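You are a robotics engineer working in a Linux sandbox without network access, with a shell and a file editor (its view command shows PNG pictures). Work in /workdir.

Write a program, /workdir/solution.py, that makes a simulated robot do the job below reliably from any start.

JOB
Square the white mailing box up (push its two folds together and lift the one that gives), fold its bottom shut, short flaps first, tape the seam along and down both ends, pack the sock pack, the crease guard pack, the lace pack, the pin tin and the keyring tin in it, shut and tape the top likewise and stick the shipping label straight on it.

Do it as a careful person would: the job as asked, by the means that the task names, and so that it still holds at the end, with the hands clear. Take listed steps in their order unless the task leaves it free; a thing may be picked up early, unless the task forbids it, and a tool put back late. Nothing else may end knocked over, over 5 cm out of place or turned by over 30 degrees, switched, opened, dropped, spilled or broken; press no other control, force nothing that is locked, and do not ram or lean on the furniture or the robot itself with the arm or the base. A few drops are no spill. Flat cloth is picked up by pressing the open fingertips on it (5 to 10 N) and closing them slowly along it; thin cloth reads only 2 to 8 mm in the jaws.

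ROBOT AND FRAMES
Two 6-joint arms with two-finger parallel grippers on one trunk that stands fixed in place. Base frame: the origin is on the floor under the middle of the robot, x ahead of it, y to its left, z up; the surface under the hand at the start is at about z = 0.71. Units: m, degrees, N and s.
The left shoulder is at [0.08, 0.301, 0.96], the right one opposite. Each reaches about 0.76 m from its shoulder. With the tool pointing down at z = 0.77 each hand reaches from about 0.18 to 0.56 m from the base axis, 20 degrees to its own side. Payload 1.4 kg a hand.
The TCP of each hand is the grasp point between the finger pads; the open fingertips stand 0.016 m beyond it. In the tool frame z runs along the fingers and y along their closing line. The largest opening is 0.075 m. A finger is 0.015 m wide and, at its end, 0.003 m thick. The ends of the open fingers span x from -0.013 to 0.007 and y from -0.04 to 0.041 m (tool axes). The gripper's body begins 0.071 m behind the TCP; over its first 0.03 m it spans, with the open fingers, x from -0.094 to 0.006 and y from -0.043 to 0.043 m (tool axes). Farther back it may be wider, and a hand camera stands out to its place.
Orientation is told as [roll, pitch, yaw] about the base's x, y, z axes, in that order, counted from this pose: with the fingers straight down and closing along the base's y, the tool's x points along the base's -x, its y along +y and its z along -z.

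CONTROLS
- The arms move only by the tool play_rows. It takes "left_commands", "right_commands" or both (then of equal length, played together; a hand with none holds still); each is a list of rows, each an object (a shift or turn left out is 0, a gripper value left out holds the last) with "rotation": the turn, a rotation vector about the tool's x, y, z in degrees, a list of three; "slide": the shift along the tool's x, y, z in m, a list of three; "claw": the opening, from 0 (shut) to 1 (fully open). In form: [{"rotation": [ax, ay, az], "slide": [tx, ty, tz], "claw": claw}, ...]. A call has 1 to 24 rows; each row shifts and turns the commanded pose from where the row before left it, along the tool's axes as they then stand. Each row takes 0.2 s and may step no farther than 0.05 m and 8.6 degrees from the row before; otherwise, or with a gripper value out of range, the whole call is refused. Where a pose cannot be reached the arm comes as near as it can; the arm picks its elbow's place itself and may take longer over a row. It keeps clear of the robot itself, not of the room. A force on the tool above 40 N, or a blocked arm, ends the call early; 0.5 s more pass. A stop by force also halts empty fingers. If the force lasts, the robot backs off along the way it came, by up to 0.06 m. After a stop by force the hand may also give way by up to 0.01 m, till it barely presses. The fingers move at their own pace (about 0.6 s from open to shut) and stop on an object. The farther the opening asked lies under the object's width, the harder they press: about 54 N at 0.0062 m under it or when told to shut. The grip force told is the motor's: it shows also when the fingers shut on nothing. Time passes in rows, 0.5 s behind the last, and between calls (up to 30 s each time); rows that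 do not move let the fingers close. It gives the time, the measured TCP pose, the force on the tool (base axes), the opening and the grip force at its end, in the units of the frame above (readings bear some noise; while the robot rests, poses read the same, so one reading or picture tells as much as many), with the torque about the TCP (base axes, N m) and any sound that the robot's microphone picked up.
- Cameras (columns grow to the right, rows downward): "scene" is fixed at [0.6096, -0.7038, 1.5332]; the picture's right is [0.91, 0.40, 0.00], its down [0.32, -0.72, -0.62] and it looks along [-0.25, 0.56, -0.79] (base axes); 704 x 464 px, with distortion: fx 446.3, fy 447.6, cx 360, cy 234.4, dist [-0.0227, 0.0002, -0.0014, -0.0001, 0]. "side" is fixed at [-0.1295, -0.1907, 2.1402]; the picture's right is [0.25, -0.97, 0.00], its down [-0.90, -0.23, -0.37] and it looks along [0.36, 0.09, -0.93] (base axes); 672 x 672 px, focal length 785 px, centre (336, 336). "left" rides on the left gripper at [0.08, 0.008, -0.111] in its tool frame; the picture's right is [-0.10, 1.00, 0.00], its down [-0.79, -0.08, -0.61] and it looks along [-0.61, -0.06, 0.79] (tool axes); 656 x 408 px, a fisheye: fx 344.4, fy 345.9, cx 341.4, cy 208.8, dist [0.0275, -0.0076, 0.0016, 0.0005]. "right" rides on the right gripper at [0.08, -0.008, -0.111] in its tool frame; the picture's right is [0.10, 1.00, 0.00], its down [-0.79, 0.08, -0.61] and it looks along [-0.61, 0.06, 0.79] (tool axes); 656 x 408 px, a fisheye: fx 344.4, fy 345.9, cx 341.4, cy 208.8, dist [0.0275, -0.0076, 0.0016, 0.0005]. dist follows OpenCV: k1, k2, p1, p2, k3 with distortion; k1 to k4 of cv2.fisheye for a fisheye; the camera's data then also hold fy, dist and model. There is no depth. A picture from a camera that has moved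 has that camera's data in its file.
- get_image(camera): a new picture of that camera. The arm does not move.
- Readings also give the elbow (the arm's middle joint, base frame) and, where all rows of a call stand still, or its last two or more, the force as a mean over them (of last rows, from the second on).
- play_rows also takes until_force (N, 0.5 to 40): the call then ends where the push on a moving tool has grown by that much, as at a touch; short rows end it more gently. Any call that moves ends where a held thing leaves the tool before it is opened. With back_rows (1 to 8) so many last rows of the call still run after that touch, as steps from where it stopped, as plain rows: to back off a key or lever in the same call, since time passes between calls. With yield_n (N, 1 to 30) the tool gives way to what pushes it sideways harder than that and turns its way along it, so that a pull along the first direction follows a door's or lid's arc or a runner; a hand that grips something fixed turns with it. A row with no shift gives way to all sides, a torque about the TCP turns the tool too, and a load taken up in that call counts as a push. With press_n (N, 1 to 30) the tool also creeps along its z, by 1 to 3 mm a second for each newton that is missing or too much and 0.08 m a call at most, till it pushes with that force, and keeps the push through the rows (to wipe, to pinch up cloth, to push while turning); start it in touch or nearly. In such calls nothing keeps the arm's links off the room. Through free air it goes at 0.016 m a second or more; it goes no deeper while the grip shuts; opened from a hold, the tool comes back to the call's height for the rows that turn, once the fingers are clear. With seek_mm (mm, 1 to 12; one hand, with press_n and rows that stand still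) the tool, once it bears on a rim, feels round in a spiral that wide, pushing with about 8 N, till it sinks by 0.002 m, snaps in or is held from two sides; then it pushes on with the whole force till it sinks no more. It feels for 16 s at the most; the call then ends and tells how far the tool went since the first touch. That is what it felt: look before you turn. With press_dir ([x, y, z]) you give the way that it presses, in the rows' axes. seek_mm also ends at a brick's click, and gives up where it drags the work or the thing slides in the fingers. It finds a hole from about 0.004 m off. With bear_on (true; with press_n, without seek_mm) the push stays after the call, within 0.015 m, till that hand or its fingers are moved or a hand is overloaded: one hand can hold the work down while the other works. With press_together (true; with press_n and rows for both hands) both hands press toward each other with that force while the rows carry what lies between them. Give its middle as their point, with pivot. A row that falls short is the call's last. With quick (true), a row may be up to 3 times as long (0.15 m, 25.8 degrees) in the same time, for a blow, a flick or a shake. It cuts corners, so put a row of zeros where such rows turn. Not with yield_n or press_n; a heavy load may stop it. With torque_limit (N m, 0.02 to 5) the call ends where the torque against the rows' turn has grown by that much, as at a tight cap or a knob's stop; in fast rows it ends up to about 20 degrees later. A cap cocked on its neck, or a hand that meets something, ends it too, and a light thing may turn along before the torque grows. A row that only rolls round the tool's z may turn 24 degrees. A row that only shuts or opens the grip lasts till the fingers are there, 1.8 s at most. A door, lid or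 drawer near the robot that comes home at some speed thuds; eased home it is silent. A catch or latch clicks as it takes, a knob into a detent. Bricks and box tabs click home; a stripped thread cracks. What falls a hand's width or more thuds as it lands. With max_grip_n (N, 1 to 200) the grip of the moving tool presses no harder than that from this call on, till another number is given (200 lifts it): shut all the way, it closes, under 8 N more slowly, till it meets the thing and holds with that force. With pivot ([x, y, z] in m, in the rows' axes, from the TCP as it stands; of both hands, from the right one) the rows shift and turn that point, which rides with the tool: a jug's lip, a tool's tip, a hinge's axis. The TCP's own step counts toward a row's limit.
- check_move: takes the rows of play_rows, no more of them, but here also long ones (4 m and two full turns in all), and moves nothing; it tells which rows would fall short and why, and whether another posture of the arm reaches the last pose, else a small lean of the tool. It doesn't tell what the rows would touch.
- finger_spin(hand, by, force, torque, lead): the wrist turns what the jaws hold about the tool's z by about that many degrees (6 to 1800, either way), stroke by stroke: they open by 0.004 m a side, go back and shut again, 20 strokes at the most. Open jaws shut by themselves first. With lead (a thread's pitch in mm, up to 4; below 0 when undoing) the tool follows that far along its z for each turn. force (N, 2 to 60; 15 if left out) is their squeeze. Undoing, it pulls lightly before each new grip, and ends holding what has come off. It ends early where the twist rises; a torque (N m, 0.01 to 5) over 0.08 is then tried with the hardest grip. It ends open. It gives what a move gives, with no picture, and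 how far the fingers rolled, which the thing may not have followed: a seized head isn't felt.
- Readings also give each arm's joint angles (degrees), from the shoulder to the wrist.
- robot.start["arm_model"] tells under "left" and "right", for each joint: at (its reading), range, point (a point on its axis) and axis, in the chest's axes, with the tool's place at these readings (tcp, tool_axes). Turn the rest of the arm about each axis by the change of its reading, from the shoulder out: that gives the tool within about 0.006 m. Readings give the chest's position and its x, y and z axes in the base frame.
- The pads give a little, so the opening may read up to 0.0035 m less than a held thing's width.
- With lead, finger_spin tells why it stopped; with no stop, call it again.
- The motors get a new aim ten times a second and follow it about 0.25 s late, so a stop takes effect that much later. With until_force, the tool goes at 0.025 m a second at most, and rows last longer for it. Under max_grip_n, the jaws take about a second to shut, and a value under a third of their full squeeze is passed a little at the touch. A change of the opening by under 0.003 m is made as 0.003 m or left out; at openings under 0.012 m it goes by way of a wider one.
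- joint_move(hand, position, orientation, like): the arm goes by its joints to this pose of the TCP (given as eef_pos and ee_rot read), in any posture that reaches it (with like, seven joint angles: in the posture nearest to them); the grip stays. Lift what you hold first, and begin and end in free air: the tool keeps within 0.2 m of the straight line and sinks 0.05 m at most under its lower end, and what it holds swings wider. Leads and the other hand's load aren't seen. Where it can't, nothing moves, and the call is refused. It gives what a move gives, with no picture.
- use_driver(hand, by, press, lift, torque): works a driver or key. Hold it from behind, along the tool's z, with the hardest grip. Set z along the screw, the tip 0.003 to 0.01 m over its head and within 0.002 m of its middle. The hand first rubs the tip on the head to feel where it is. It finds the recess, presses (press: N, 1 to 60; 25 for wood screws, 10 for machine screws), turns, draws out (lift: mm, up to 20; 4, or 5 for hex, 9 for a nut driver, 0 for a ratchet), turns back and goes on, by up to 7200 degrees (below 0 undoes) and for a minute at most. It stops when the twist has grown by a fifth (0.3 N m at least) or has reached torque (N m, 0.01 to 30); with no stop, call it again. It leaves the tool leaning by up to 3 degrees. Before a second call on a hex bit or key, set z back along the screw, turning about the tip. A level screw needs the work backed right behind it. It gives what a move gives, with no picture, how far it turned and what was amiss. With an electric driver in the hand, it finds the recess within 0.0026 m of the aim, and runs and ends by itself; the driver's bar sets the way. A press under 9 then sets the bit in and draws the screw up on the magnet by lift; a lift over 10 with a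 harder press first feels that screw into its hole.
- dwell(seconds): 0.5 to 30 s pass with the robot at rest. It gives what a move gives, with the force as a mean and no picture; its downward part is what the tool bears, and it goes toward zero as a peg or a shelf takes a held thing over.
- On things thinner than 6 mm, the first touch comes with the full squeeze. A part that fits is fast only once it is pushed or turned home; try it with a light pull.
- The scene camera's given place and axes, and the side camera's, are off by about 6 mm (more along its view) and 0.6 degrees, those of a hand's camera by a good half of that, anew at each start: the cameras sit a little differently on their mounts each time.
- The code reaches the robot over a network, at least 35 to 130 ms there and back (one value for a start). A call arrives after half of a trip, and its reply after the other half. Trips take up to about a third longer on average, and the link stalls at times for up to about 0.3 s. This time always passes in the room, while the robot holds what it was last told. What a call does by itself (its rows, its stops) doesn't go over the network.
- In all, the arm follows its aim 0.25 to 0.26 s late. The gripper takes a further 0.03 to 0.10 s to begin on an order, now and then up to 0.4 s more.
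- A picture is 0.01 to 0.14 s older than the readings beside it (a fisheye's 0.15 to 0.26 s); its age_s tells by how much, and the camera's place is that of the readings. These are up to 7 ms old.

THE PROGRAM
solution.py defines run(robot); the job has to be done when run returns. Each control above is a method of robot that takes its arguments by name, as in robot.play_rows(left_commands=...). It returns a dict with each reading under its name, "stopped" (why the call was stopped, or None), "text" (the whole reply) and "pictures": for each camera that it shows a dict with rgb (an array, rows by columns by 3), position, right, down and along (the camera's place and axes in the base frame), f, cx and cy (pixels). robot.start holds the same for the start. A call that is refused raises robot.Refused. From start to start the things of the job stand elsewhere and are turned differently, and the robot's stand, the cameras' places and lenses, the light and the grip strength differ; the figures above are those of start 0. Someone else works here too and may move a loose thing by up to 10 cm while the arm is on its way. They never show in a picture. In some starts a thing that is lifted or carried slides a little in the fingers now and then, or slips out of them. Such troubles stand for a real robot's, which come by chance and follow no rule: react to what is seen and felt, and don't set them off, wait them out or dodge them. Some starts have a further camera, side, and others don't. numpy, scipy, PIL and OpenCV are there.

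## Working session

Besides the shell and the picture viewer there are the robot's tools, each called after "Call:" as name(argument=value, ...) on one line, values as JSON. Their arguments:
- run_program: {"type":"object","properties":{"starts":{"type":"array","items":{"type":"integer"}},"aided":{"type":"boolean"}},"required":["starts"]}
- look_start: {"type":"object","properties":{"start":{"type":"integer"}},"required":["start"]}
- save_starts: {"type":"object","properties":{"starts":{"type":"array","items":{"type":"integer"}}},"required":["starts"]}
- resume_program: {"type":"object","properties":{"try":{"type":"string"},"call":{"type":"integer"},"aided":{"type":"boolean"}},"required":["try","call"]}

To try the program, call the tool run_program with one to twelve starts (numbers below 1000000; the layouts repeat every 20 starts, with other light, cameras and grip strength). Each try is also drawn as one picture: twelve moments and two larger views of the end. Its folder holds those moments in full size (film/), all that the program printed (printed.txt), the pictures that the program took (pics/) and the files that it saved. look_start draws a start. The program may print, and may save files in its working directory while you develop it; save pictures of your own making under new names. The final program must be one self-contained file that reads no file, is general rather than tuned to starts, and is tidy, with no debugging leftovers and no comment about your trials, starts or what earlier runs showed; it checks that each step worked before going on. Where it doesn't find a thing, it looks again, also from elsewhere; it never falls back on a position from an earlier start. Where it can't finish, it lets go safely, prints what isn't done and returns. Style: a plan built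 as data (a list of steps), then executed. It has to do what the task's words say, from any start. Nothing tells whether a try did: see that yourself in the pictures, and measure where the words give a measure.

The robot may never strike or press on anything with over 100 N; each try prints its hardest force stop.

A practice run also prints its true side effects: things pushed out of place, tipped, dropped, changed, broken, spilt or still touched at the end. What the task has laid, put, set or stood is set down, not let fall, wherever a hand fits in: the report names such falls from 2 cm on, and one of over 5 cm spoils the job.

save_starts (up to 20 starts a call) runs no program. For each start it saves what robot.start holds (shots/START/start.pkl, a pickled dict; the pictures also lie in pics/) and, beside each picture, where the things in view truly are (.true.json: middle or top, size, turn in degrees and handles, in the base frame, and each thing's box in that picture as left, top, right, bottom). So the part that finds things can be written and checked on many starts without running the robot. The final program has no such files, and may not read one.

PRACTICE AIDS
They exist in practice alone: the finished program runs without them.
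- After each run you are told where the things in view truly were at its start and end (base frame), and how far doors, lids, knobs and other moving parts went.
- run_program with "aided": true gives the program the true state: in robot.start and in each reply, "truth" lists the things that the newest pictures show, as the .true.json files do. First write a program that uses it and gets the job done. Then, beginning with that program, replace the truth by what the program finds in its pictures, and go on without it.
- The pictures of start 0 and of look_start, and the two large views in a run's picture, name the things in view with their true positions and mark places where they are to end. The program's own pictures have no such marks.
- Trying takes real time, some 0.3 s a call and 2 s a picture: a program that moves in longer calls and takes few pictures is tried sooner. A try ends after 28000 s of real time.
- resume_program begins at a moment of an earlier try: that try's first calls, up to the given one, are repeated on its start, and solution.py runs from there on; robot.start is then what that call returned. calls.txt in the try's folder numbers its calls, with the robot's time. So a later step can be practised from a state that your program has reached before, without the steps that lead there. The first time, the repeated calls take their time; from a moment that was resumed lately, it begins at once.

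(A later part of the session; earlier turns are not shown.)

Call:
run_program(starts=[0], aided=true)

```text
start 0: the program ran to its end; ended at 125 s after 102 calls; force stops 0; side effects: none; picture: runs/005_start0/film.png
truly, at the start (base frame, m): white mailing box middle [0.335, 0.035, 0.712], turned -90.0 degrees; sock pack middle [0.445, 0.37, 0.735], turned -90.0 degrees; white mailing box inside top [0.29, 0.035, 0.798], turned -90.0 degrees; crease guard pack middle [0.35, 0.375, 0.733], turned -90.0 degrees; lace pack middle [0.26, 0.38, 0.729], turned -90.0 degrees; pin tin middle [0.405, 0.25, 0.729], turned -90.0 degrees; keyring tin middle [0.29, 0.255, 0.727], turned -90.0 degrees; shipping label middle [0.37, -0.512, 0.791], turned -90.0 degrees; prize board middle [0.35, 0.325, 0.713], turned -90.0 degrees; white mailing box back bottom flap middle [0.241, -0.135, 0.722], turned to 0.0 degrees (shut 90.0, open 0.0); white mailing box front bottom flap middle [0.241, 0.035, 0.712], turned to 0.0 degrees (shut 90.0, open 0.0); white mailing box left bottom flap middle [0.245, 0.07, 0.719], turned to 0.0 degrees (shut 90.0, open 0.0); white mailing box back wall middle [0.335, -0.135, 0.722], turned to 178.0 degrees (shut 90.0, open 0.0); white mailing box left wall middle [0.335, 0.07, 0.719], turned to 2.0 degrees (shut 90.0, open 0.0); white mailing box right bottom flap middle [0.245, -0.17, 0.715], turned to -0.0 degrees (shut 90.0, open 0.0); white mailing box right wall middle [0.335, -0.17, 0.715], turned to 2.0 degrees (shut 90.0, open 0.0)
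truly, at the end (base frame, m): white mailing box middle [0.335, 0.035, 0.712], turned -90.0 degrees; sock pack middle [0.445, 0.37, 0.735], turned -90.0 degrees; white mailing box inside top [0.29, 0.035, 0.798], turned -90.0 degrees; crease guard pack middle [0.35, 0.375, 0.733], turned -90.0 degrees; lace pack middle [0.26, 0.38, 0.729], turned -90.0 degrees; pin tin middle [0.405, 0.25, 0.729], turned -90.0 degrees; keyring tin middle [0.29, 0.255, 0.727], turned -90.0 degrees; shipping label middle [0.37, -0.512, 0.791], turned -90.0 degrees; red tape gun middle [0.363, -0.365, 0.745], turned 0.0 degrees; white mailing box right wall middle [0.335, -0.17, 0.715], turned to 2.0 degrees (shut 90.0, open 0.0); white mailing box right bottom flap middle [0.245, -0.17, 0.715], turned to -0.0 degrees (shut 90.0, open 0.0); tan work board middle [0.365, -0.44, 0.713], turned -90.0 degrees; white mailing box back wall middle [0.335, -0.135, 0.722], turned to 178.0 degrees (shut 90.0, open 0.0); white mailing box back bottom flap middle [0.241, -0.135, 0.722], turned to 0.0 degrees (shut 90.0, open 0.0); white mailing box right top flap middle [0.425, -0.17, 0.715], turned to -0.0 degrees (shut 90.0, open 0.0); white mailing box back top flap middle [0.429, -0.135, 0.722], turned to 0.0 degrees (shut 90.0, open 0.0)
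truly, parts that move: white mailing box back bottom flap turns from 90 (shut) to 0 (open) degrees: 0 at the start, 0 to 0 on the way, 0 at the end; white mailing box front bottom flap turns from 90 (shut) to 0 (open) degrees: 0 at the start, 0 to 0 on the way, 0 at the end; white mailing box left bottom flap turns from 90 (shut) to 0 (open) degrees: 0 at the start, 0 to 0 on the way, 0 at the end; white mailing box back wall turns from 90 (shut) to 0 (open) degrees: 178 at the start, 178 to 178 on the way, 178 at the end; white mailing box left wall turns from 90 (shut) to 0 (open) degrees: 2 at the start, 2 to 2 on the way, 2 at the end; white mailing box right bottom flap turns from 90 (shut) to 0 (open) degrees: -0 at the start, -0 to -0 on the way, -0 at the end; white mailing box right wall turns from 90 (shut) to 0 (open) degrees: 2 at the start, 2 to 2 on the way, 2 at the end; white mailing box left top flap turns from 90 (shut) to 0 (open) degrees: 0 at the start, 0 to 0 on the way, 0 at the end
s body; short by 0.032 m and 3.0 degrees)"} None
   z 0.700 r at [ 0.263 -0.274  0.756] err mm [0. 0. 0.] deg [0. 0. 0.] dq [0. 0. 0. 0. 0. 0.] F [-0.5 -1.1 -0.2] w 0.0
  !! 106.6 play_rows {'right hand out of reach, approached as far as the arm can': "row 1 (row 1: the arm would meet the robot's body; short by 0.019 m and 2.0 degrees)"} None
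  !! 109.2 play_rows {'right hand out of reach, approached as far as the arm can': "row 1 (row 1: the arm would meet the robot's body; short by 0.005 m and 0.0 degrees)"} None
   [0, 0, -10] r at [ 0.263 -0.275  0.756] err mm [0. 0. 0.] deg [-0.  0.  0.] dq [0. 0. 0. 0. 0. 0.] F [ 0.3 -0.1  0.3] w 0.0
[-0.03, 0.0, 0.03] [-0.   0.   0.1 -0.1 -0.  -0. ]
  !! 111.8 play_rows {'right hand out of reach, approached as far as the arm can': "row 1 (row 1: the arm would meet the robot's body; short by 0.012 m and 1.0 degrees)"} None
   [0, 0, -20] r at [ 0.263 -0.275  0.756] err mm [0.4 0.  0.3] deg [ 0.  -0.1  0. ] dq [ 0.  -0.1  0.   0.   0.   0. ] F [-0.4 -0.6 -0.3] w 0.0
[-0.03, -0.01, -0.05] [-0.   0.1  0.   0.  -0.  -0. ]
   [4, 0, -20] r at [ 0.293 -0.273  0.749] err mm [33.4  1.3 -7. ] deg [ 0.2 -7.7 -0.2] dq [-0.1  1.3  0.  -8.7  0.6  0. ] F [-0.7  0.6  1.9] w 0.0
[0.05, 0.05, 0.02] [ 0.   0.7  0.1 -0.9  0.7 -0.2]
  !! 115.8 play_rows {'right hand out of reach, approached as far as the arm can': "row 1 (row 1: the arm would meet the robot's body; short by 0.024 m and 5.0 degrees)"} None
   [-4, 0, -20] r at [ 0.292 -0.273  0.75 ] err mm [-0.1  0.7  0. ] deg [0.1 0.  0.1] dq [ 0.1  0.   0.   0.  -0.1  0. ] F [0.1 0.1 0.2] w 0.0
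[-0.01, -0.03, 0.0] [-0.1 -0.   0.1 -0.1  0.1 -0. ]
  !! 118.4 play_rows {'right hand out of reach, approached as far as the arm can': "row 1 (row 1: the arm would meet the robot's body; short by 0.017 m and 3.0 degrees)"} None
   [0, 4, -20] r at [ 0.288 -0.274  0.748] err mm [-0.   0.1 -0. ] deg [-0.1 -0.   0.1] dq [0.1 0.  0.  0.  0.1 0. ] F [ 0.5 -0.6  0.7] w 0.0
[0.01, 0.02, 0.0] [-0.  -0.1  0.1 -0.  -0.1  0. ]
  !! 121.1 play_rows {'right hand out of reach, approached as far as the arm can': "row 1 (row 1: the arm would meet the robot's body; short by 0.027 m and 5.0 degrees)"} None
   [0, -4, -20] r at [ 0.287 -0.272  0.748] err mm [-0.   0.3  0. ] deg [0.1 0.  0. ] dq [ 0.   0.   0.   0.  -0.1  0. ] F [-0.4 -0.4 -0.1] w 0.0
[0.05, -0.03, -0.01] [ 0.  -0.  -0.   0.1  0.1  0.1]
    t 124.7 box [0.335, 0.035, 0.712] -90.0 0 bbf:0 fbf:0 lbf:0 rbf:-0 btf:0 ftf:0 ltf:0 rtf:-0 bw:178 lw:2 rw:2
```

```bash
cd /workdir; tools/p
```

```text
# /workdir/runs/005_start0
left [ 0.328  0.615  0.021 -0.087  0.553 -1.926] [ 0.017  0.    -0.001] [ 0.054 -0.938  0.   ] [ 0.079  0.013 -0.109]
right [ 0.609  0.527 -0.066 -0.702  1.746  2.34 ] [ 0.011 -0.001 -0.   ] [-0.046 -0.813  0.   ] [ 0.083 -0.008 -0.116]
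    l at [0.271 0.451 0.991] err mm [-0.5 -0.4 -0.4] deg [-0.1  0.2 -0. ] dq [-0.1  0.1  0.   0.1  0.1 -0.1] F [-2.  -2.1 -1.6] w 0.075
    r at [ 0.268 -0.452  0.993] err mm [-0.2  0.6  0. ] deg [0.2 0.3 0.3] dq [-0.   0.2 -0.2  0.3  0.1 -0.3] F [-1.5  1.9 -1.5] w 0.075
== STATE surveyed call 41 time 63.9
   moved r at [ 0.302 -0.241  0.849] err mm [ 2.2 -1.5 -0.5] deg [ 0.1 -0.1 -0.2] dq [-0.3  0.4 -0.3 -0.2 -0.1 -0.2] F [-1.9 -0.8  0.9] w 0.0
   settled r at [ 0.3  -0.24  0.85] err mm [-0.2  0.5  0.2] deg [ 0.1 -0.   0.1] dq [-0.1 -0.   0.   0.  -0.1  0. ] F [-4.4 -0.3 -0.2] w 0.0
   moved r at [ 0.364 -0.2    0.802] err mm [4.1 0.5 1.5] deg [ 0.3 -0.7  0.1] dq [ 0.  -0.1 -0.4 -0.3 -0.2 -0.2] F [-4.3 -1.1  0.1] w 0.0
   settled r at [ 0.362 -0.201  0.802] err mm [ 2.2 -0.7  2.5] deg [-0.1 -0.1 -0.2] dq [ 0.   0.  -0.7  0.7  0.2  0.1] F [-2.3 -1.3  0.3] w 0.0
   moved r at [ 0.249 -0.276  0.76 ] err mm [-0.9 -0.5 -0. ] deg [-0.3  0.2  0.4] dq [ 0.   0.  -0.   0.2  0.4 -0.2] F [ 3.1  0.5 -1.6] w 0.0
   settled r at [ 0.25  -0.276  0.76 ] err mm [-0.4 -0.8 -0.1] deg [-0.3  0.1  0.3] dq [-0.1  0.  -0.   0.1  0.4 -0.2] F [ 2.4  0.7 -2. ] w 0.0
  !! 83.2 play_rows {'right hand out of reach, approached as far as the arm can': "row 1 (row 1: the arm would meet the robot's body; short by 0.019 m and 1.0 degrees)"} None
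   z 0.740 r at [ 0.254 -0.276  0.758] err mm [-0.1  0.6  0. ] deg [0.1 0.  0.1] dq [ 0.1  0.   0.   0.  -0.1  0. ] F [0.6 1.1 0. ] w 0.0
  !! 85.8 play_rows {'right hand out of reach, approached as far as the arm can': "row 1 (row 1: the arm would meet the robot's body; short by 0.028 m and 2.0 degrees)"} None
   z 0.733 r at [ 0.256 -0.275  0.757] err mm [0. 0. 0.] deg [0. 0. 0.] dq [0. 0. 0. 0. 0. 0.] F [ 1.  -0.1 -0.1] w 0.0
  !! 88.4 play_rows {'right hand out of reach, approached as far as the arm can': "row 1 (row 1: the arm would meet the robot's body; short by 0.032 m and 3.0 degrees)"} None
   z 0.729 r at [ 0.256 -0.275  0.757] err mm [ 0.  -0.3  0. ] deg [ 0.  -0.  -0.1] dq [-0.1  0.   0.   0.   0.   0. ] F [-0.3  0.1 -0.1] w 0.0
  !! 91.0 play_rows {'right hand out of reach, approached as far as the arm can': "row 1 (row 1: the arm would meet the robot's body; short by 0.02 m and 2.0 degrees)"} None
   z 0.726 r at [ 0.256 -0.275  0.757] err mm [ 0.  -0.3  0. ] deg [ 0.  -0.  -0.1] dq [-0.1  0.   0.   0.   0.   0. ] F [-0.7 -1.1  0.1] w 0.0
  !! 93.6 play_rows {'right hand out of reach, approached as far as the arm can': "row 1 (row 1: the arm would meet the robot's body; short by 0.021 m and 2.0 degrees)"} None
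   z 0.723 r at [ 0.257 -0.275  0.757] err mm [ 0.  -0.3  0. ] deg [ 0.  -0.  -0.1] dq [-0.1  0.   0.   0.   0.   0. ] F [ 0.5 -0.9 -0.2] w 0.0
  !! 96.2 play_rows {'right hand out of reach, approached as far as the arm can': "row 1 (row 1: the arm would meet the robot's body; short by 0.022 m and 2.0 degrees)"} None
   z 0.720 r at [ 0.259 -0.275  0.757] err mm [ 0.  -0.3  0. ] deg [ 0.  -0.  -0.1] dq [-0.1  0.   0.   0.   0.   0. ] F [-0.5 -0.1  0.5] w 0.0
  !! 98.8 play_rows {'right hand out of reach, approached as far as the arm can': "row 1 (row 1: the arm would meet the robot's body; short by 0.024 m and 2.0 degrees)"} None
   z 0.715 r at [ 0.26  -0.275  0.756] err mm [ 0.4 -0.3  0.3] deg [ 0.  -0.1 -0.1] dq [-0.1 -0.1  0.   0.   0.   0. ] F [ 0.3 -0.3  0. ] w 0.0
  !! 101.4 play_rows {'right hand out of reach, approached as far as the arm can': "row 1 (row 1: the arm would meet the robot's body; short by 0.028 m and 2.0 degrees)"} None
   z 0.710 r at [ 0.262 -0.275  0.756] err mm [ 0.4 -0.3  0.3] deg [ 0.  -0.1 -0.1] dq [-0.1 -0.1  0.   0.   0.   0. ] F [0.1 0.6 0.4] w 0.0
  !! 104.0 play_rows {'right hand out of reach, approached as far as the arm can': "row 1 (row 1: the arm would meet the robot's body; short by 0.032 m and 3.0 degrees)"} None
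   z 0.700 r at [ 0.263 -0.274  0.756] err mm [0. 0. 0.] deg [0. 0. 0.] dq [0. 0. 0. 0. 0. 0.] F [-0.5 -1.1 -0.2] w 0.0
  !! 106.6 play_rows {'right hand out of reach, approached as far as the arm can': "row 1 (row 1: the arm would meet the robot's body; short by 0.019 m and 2.0 degrees)"} None
  !! 109.2 play_rows {'right hand out of reach, approached as far as the arm can': "row 1 (row 1: the arm would meet the robot's body; short by 0.005 m and 0.0 degrees)"} None
   [0, 0, -10] r at [ 0.263 -0.275  0.756] err mm [0. 0. 0.] deg [-0.  0.  0.] dq [0. 0. 0. 0. 0. 0.] F [ 0.3 -0.1  0.3] w 0.0
[-0.03, 0.0, 0.03] [-0.   0.   0.1 -0.1 -0.  -0. ]
  !! 111.8 play_rows {'right hand out of reach, approached as far as the arm can': "row 1 (row 1: the arm would meet the robot's body; short by 0.012 m and 1.0 degrees)"} None
   [0, 0, -20] r at [ 0.263 -0.275  0.756] err mm [0.4 0.  0.3] deg [ 0.  -0.1  0. ] dq [ 0.  -0.1  0.   0.   0.   0. ] F [-0.4 -0.6 -0.3] w 0.0
[-0.03, -0.01, -0.05] [-0.   0.1  0.   0.  -0.  -0. ]
   [4, 0, -20] r at [ 0.293 -0.273  0.749] err mm [33.4  1.3 -7. ] deg [ 0.2 -7.7 -0.2] dq [-0.1  1.3  0.  -8.7  0.6  0. ] F [-0.7  0.6  1.9] w 0.0
[0.05, 0.05, 0.02] [ 0.   0.7  0.1 -0.9  0.7 -0.2]
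  !! 115.8 play_rows {'right hand out of reach, approached as far as the arm can': "row 1 (row 1: the arm would meet the robot's body; short by 0.024 m and 5.0 degrees)"} None
   [-4, 0, -20] r at [ 0.292 -0.273  0.75 ] err mm [-0.1  0.7  0. ] deg [0.1 0.  0.1] dq [ 0.1  0.   0.   0.  -0.1  0. ] F [0.1 0.1 0.2] w 0.0
[-0.01, -0.03, 0.0] [-0.1 -0.   0.1 -0.1  0.1 -0. ]
  !! 118.4 play_rows {'right hand out of reach, approached as far as the arm can': "row 1 (row 1: the arm would meet the robot's body; short by 0.017 m and 3.0 degrees)"} None
   [0, 4, -20] r at [ 0.288 -0.274  0.748] err mm [-0.   0.1 -0. ] deg [-0.1 -0.   0.1] dq [0.1 0.  0.  0.  0.1 0. ] F [ 0.5 -0.6  0.7] w 0.0
[0.01, 0.02, 0.0] [-0.  -0.1  0.1 -0.  -0.1  0. ]
  !! 121.1 play_rows {'right hand out of reach, approached as far as the arm can': "row 1 (row 1: the arm would meet the robot's body; short by 0.027 m and 5.0 degrees)"} None
   [0, -4, -20] r at [ 0.287 -0.272  0.748] err mm [-0.   0.3  0. ] deg [0.1 0.  0. ] dq [ 0.   0.   0.   0.  -0.1  0. ] F [-0.4 -0.4 -0.1] w 0.0
[0.05, -0.03, -0.01] [ 0.  -0.  -0.   0.1  0.1  0.1]
    t 124.7 box [0.335, 0.035, 0.712] -90.0 0 bbf:0 fbf:0 lbf:0 rbf:-0 btf:0 ftf:0 ltf:0 rtf:-0 bw:178 lw:2 rw:2
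```

```bash
cd /workdir && ls -la . src dev tools runs state && wc -l src/* dev/*
```

```text
.:
total 80
drwxr-xr-x 11 agent agent  4096 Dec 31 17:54 .
drwxr-xr-x 22 root  root   4096 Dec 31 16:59 ..
drwxr-xr-x  2 agent agent  4096 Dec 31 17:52 dev
drwxr-xr-x  2 agent agent  4096 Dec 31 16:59 pics
drwxr-xr-x  8 agent agent  4096 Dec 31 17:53 runs
drwxr-xr-x 22 agent agent  4096 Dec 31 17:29 shots
-rw-r--r--  1 agent agent 30099 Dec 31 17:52 solution.py
drwxr-xr-x  2 agent agent  4096 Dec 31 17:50 src
drwxr-xr-x  3 agent agent  4096 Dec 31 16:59 start0
drwxr-xr-x  2 agent agent  4096 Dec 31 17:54 state
drwxr-xr-x  2 agent agent  4096 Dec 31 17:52 tools
drwxr-xr-x  2 agent agent  4096 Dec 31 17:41 view

dev:
total 157956
drwxr-xr-x  2 agent agent     4096 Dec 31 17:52 .
drwxr-xr-x 11 agent agent     4096 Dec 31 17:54 ..
-rw-r--r--  1 agent agent      530 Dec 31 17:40 a1.py
-rw-r--r--  1 agent agent      631 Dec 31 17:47 a10.py
-rw-r--r--  1 agent agent      729 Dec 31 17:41 a2.py
-rw-r--r--  1 agent agent      668 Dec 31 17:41 a3.py
-rw-r--r--  1 agent agent      836 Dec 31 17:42 a4.py
-rw-r--r--  1 agent agent     2146 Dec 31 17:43 a5.py
-rw-r--r--  1 agent agent      759 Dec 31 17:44 a6.py
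-rw-r--r--  1 agent agent     1850 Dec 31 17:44 a7.py
-rw-r--r--  1 agent agent     2773 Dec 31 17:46 a8.py
-rw-r--r--  1 agent agent     1676 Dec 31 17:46 a9.py
-rw-r--r--  1 agent agent 52199012 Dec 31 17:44 cal0.pkl
-rw-r--r--  1 agent agent 52196036 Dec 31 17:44 cal11.pkl
-rw-r--r--  1 agent agent 52185332 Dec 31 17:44 cal17.pkl
-rw-r--r--  1 agent agent     1614 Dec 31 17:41 cam.py
-rw-r--r--  1 agent agent     1327 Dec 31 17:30 e1.py
-rw-r--r--  1 agent agent     1272 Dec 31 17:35 e2.py
-rw-r--r--  1 agent agent      229 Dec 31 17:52 env.py
-rw-r--r--  1 agent agent   247614 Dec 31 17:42 free0.pkl
-rw-r--r--  1 agent agent   240870 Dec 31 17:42 free11.pkl
-rw-r--r--  1 agent agent   185341 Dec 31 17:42 free17.pkl
-rw-r--r--  1 agent agent     2965 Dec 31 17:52 hooks.py
-rw-r--r--  1 agent agent     2315 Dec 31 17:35 kin.py
-rw-r--r--  1 agent agent     1748 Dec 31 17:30 lib0.py
-rw-r--r--  1 agent agent     1996 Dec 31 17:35 lib1.py
-rw-r--r--  1 agent agent     1881 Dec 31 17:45 ortho.py
-rw-r--r--  1 agent agent     4465 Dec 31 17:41 sfm.py
-rw-r--r--  1 agent agent     1525 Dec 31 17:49 t1.py
-rw-r--r--  1 agent agent  1321521 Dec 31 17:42 tr0.pkl
-rw-r--r--  1 agent agent  1288996 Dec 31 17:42 tr11.pkl
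-rw-r--r--  1 agent agent  1072482 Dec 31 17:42 tr17.pkl
-rw-r--r--  1 agent agent   247648 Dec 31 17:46 true0.pkl
-rw-r--r--  1 agent agent   240904 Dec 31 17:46 true11.pkl
-rw-r--r--  1 agent agent   185375 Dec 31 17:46 true17.pkl
-rw-r--r--  1 agent agent     1173 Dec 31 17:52 x1.py

runs:
total 32
drwxr-xr-x  8 agent agent 4096 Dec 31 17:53 .
drwxr-xr-x 11 agent agent 4096 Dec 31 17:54 ..
drwxr-xr-x  4 agent agent 4096 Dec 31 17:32 002_start0
drwxr-xr-x  4 agent agent 4096 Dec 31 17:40 003_start0
drwxr-xr-x  4 agent agent 4096 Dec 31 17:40 003_start11
drwxr-xr-x  4 agent agent 4096 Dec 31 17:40 003_start17
drwxr-xr-x  4 agent agent 4096 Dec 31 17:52 004_start0
drwxr-xr-x  4 agent agent 4096 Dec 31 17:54 005_start0

src:
total 36
drwxr-xr-x  2 agent agent  4096 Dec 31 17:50 .
drwxr-xr-x 11 agent agent  4096 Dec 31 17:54 ..
-rw-r--r--  1 agent agent  7296 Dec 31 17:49 10_kinematics.py
-rw-r--r--  1 agent agent 10759 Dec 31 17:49 20_cameras.py
-rw-r--r--  1 agent agent  7906 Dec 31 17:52 30_body.py

state:
total 12
drwxr-xr-x  2 agent agent 4096 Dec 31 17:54 .
drwxr-xr-x 11 agent agent 4096 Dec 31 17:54 ..
-rw-r--r--  1 agent agent 3129 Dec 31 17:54 0.269_0.450_0.991_0.270_-0.451_0.992_t64.pkl

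tools:
total 20
drwxr-xr-x  2 agent agent 4096 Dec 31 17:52 .
drwxr-xr-x 11 agent agent 4096 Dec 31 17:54 ..
-rw-r--r--  1 agent agent  246 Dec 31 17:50 build.py
-rw-r--r--  1 agent agent  817 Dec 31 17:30 mont.py
-rwxr-xr-x  1 agent agent  193 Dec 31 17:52 p
      227 src/10_kinematics.py
      214 src/20_cameras.py
      168 src/30_body.py
       12 dev/a1.py
       10 dev/a10.py
       13 dev/a2.py
       13 dev/a3.py
       13 dev/a4.py
       31 dev/a5.py
       14 dev/a6.py
       30 dev/a7.py
       40 dev/a8.py
       25 dev/a9.py
   376691 dev/cal0.pkl
   100853 dev/cal11.pkl
    39775 dev/cal17.pkl
       30 dev/cam.py
       18 dev/e1.py
       22 dev/e2.py
        5 dev/env.py
      823 dev/free0.pkl
      754 dev/free11.pkl
      572 dev/free17.pkl
       48 dev/hooks.py
       47 dev/kin.py
       32 dev/lib0.py
       36 dev/lib1.py
       25 dev/ortho.py
       63 dev/sfm.py
       21 dev/t1.py
     5043 dev/tr0.pkl
     4746 dev/tr11.pkl
     3129 dev/tr17.pkl
      839 dev/true0.pkl
      764 dev/true11.pkl
      597 dev/true17.pkl
       16 dev/x1.py
   535759 total
```

```bash
cd /workdir && cat src/10_kinematics.py
```

```text
import numpy as np
import cv2
import scipy.sparse as sparse
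from scipy.optimize import least_squares
from scipy.sparse.csgraph import connected_components
from scipy.spatial.transform import Rotation

cv2.setNumThreads(1)

# ---------------------------------------------------------------- geometry (m, degrees)

TABLE = 0.71
X, Y, Z = np.eye(3)
HANDS = ('left', 'right')
SIDE = {'left': 1.0, 'right': -1.0}
OTHER = {'left': 'right', 'right': 'left'}


class Failed(Exception):
    """A step did not reach its aim."""


def vec(*values):
    return np.array(values, float)


def unit(v):
    return v / np.linalg.norm(v, axis=-1, keepdims=True)


def sin(angle):
    return np.sin(np.radians(angle))


def cos(angle):
    return np.cos(np.radians(angle))


def heading(v):
    return np.degrees(np.arctan2(v[1], v[0]))


def wrap(angle, period=360.0):
    return (angle + period / 2) % period - period / 2


def rx(a):
    c, s = cos(a), sin(a)
    return np.array([[1, 0, 0], [0, c, -s], [0, s, c]])


def ry(a):
    c, s = cos(a), sin(a)
    return np.array([[c, 0, s], [0, 1, 0], [-s, 0, c]])


def rz(a):
    c, s = cos(a), sin(a)
    return np.array([[c, -s, 0], [s, c, 0], [0, 0, 1]])


def turn(rotation_vector):
    return cv2.Rodrigues(np.radians(np.asarray(rotation_vector, float)))[0]


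def turn_vector(R):
    return Rotation.from_matrix(R).as_rotvec(degrees=True)


def cross(a, b):
    return a[..., [1, 2, 0]] * b[..., [2, 0, 1]] - a[..., [2, 0, 1]] * b[..., [1, 2, 0]]


class Pose:
    """A place p and axes R; `a @ b` chains poses, `a(points)` carries points."""

    def __init__(self, p=(0, 0, 0), R=np.eye(3)):
        self.p, self.R = np.array(p, float), R

    def __matmul__(self, other):
        return Pose(self.p + self.R @ other.p, self.R @ other.R)

    def __call__(self, points):
        return np.asarray(points) @ self.R.T + self.p

    def inverse(self):
        return Pose(-self.p @ self.R, self.R.T)

    def shifted(self, by):
        return Pose(self.p + by, self.R)

    def turned(self, R, about):
        return Pose(about + R @ (self.p - about), R @ self.R)

    def toward(self, other, share):
        return Pose(self.p + share * (other.p - self.p), self.R @ turn(share * turn_vector(self.R.T @ other.R)))

    def gap(self, other):
        angle = np.degrees(np.arccos(np.clip((np.sum(self.R * other.R) - 1) / 2, -1, 1)))
        return np.linalg.norm(self.p - other.p), angle


def tool_axes(roll=0.0, pitch=0.0, yaw=0.0):
    return rz(yaw) @ ry(pitch) @ rx(roll) @ np.diag([-1.0, 1.0, -1.0])


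def axes_from(z, x):
    """Tool axes with the fingers along z and the camera on the side of x."""
    z = unit(np.asarray(z, float))
    y = unit(cross(z, np.asarray(x, float)))
    return np.column_stack([cross(y, z), y, z])


# ---------------------------------------------------------------- the arms

JOINT_LOW = vec(-148, -88, 16, -87, 3, -117)
JOINT_HIGH = vec(173, 118, 174, 87, 177, 117)
STIFFNESS = np.radians(vec(80, 80, 80, 10, 10, 10))
DEAD_BAND = vec(0.25, 0.95, 0.85, 0.7, 0.8, 0.55)
FLEX = vec(0.03, 0.05, 0.03, 0.47, 0.7, 0.5)
BACKLASH = vec(0.16, 0.05, 0.02, 0.02, 0.08, 0.05)
FLANGE_TO_TCP = vec(0.1663, 0, -0.044)
FLANGE_TO_TOOL = np.array([[0, 0, 1.0], [0, 1, 0], [-1, 0, 0]])


def shoulder(hand):
    return vec(0.06, 0.3 * SIDE[hand], 0.96)


def chain(hand, q):
    """The tool's pose, and a point on each joint's axis and that axis."""
    s = SIDE[hand]
    base = rz(-s * q[0])
    upper = base @ ry(q[1])
    fore = base @ ry(q[1] + q[2] - 90)
    wrist = base @ ry(q[1] + q[2] + q[3] - 90)
    neck = wrist @ rz(s * (q[4] - 90))
    flange = neck @ rx(-s * q[5])
    points = np.cumsum([shoulder(hand), 0.02 * base[:, 0], 0.264 * upper[:, 2], fore @ [0.245, 0, 0.06],
                        0.074 * wrist[:, 0], np.zeros(3)], axis=0)
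    axes = np.array([-s * Z, base[:, 1], base[:, 1], base[:, 1], s * wrist[:, 2], -s * neck[:, 0]])
    return Pose(points[5] + flange @ FLANGE_TO_TCP, flange @ FLANGE_TO_TOOL), points, axes


def forward(hand, q):
    return chain(hand, q)[0]


def inverse(hand, pose):
    """Joint angles for a tool pose; out of reach they lie beyond the joints' limits."""
    s = SIDE[hand]
    flange = pose.R @ FLANGE_TO_TOOL.T
    centre = pose.p - flange @ FLANGE_TO_TCP - shoulder(hand)
    yaw = heading(centre)
    M = rz(-yaw) @ flange
    swing = np.degrees(np.arcsin(np.clip(M[1, 0], -1, 1)))
    pitch = wrap(heading((M[0, 0], -M[2, 0])) - 60) + 60
    out = np.hypot(centre[0], centre[1]) - 0.02 - 0.074 * cos(pitch)
    up = centre[2] + 0.074 * sin(pitch)
    upper, fore = 0.264, np.hypot(0.245, 0.06)
    c = (out ** 2 + up ** 2 - upper ** 2 - fore ** 2) / (2 * upper * fore)
    bend = np.degrees(np.arccos(max(c, -1)) if c <= 1 else -np.arccosh(c))
    lean = heading((up, out)) - heading((upper + fore * cos(bend), fore * sin(bend)))
    elbow = bend + heading((0.245, 0.06))
    return vec(-s * yaw, lean, elbow, pitch - lean - elbow + 90, 90 + s * swing, -s * heading((M[1, 1], -M[1, 2])))


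def joint_margin(q):
    return min(np.min(q - JOINT_LOW), np.min(JOINT_HIGH - q))


def joint_torques(hand, q, forces):
    """Torques of forces (base axes) at points (tool axes) about the six joints."""
    tool, points, axes = chain(hand, q)
    return sum((np.sum(cross(tool(at) - points, force) * axes, axis=1) for at, force in forces), np.zeros(6))


def own_weight_torques(hand, q):
    tool, points, axes = chain(hand, q)
    centres = np.vstack([(points[1:4] + points[2:5]) / 2, points[4] + 0.04 * tool.R[:, 2], tool((-0.029, 0, -0.09))])
    weights = np.triu(np.ones((6, 6)))[:, 1:] * vec(11.8, 9.8, 3.9, 3.4, 5.9)
    levers = weights @ centres - weights.sum(axis=1)[:, None] * points
    return np.sum(cross(levers, -Z) * axes, axis=1)


class Arm:
    """What is known of one arm: its calibration, its readings, its last command and its load."""

    def __init__(self, hand, reply):
        self.hand = hand
        self.offsets = np.zeros(6)
        self.base = Pose()
        self.mount = None
        self.carried = []
        self.pushing = []
        self.trim = np.zeros(6)
        self.slide = np.zeros(6)
        self.read(reply)
        self.aim = self.reading
        self.goal = self.q

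    def read(self, reply):
        self.reading = Pose(reply[self.hand + '_eef_pos'], tool_axes(*reply[self.hand + '_ee_rot']))
        self.q = np.delete(np.array(reply[self.hand + '_joint angles'], float), 2)
        self.width = reply[self.hand + '_width']
        self.force = np.array(reply[self.hand + '_ft_force'])

    def load(self, q):
        """Joint torques from what the hand carries and from what it pushes on."""
        return joint_torques(self.hand, q, self.carried + [(at, -force) for at, force in self.pushing])

    def sag(self, q):
        return FLEX * (own_weight_torques(self.hand, q) + self.load(q))

    def link_angles(self):
        return self.q + self.sag(self.q) - BACKLASH * self.slide

    def pose_at(self, q):
        return self.base @ forward(self.hand, q + self.offsets + self.sag(q))

    @property
    def pose(self):
        return self.base @ forward(self.hand, self.link_angles() + self.offsets)

    def solve(self, pose):
        q = inverse(self.hand, self.base.inverse() @ pose) - self.offsets
        return q - self.sag(q)
```

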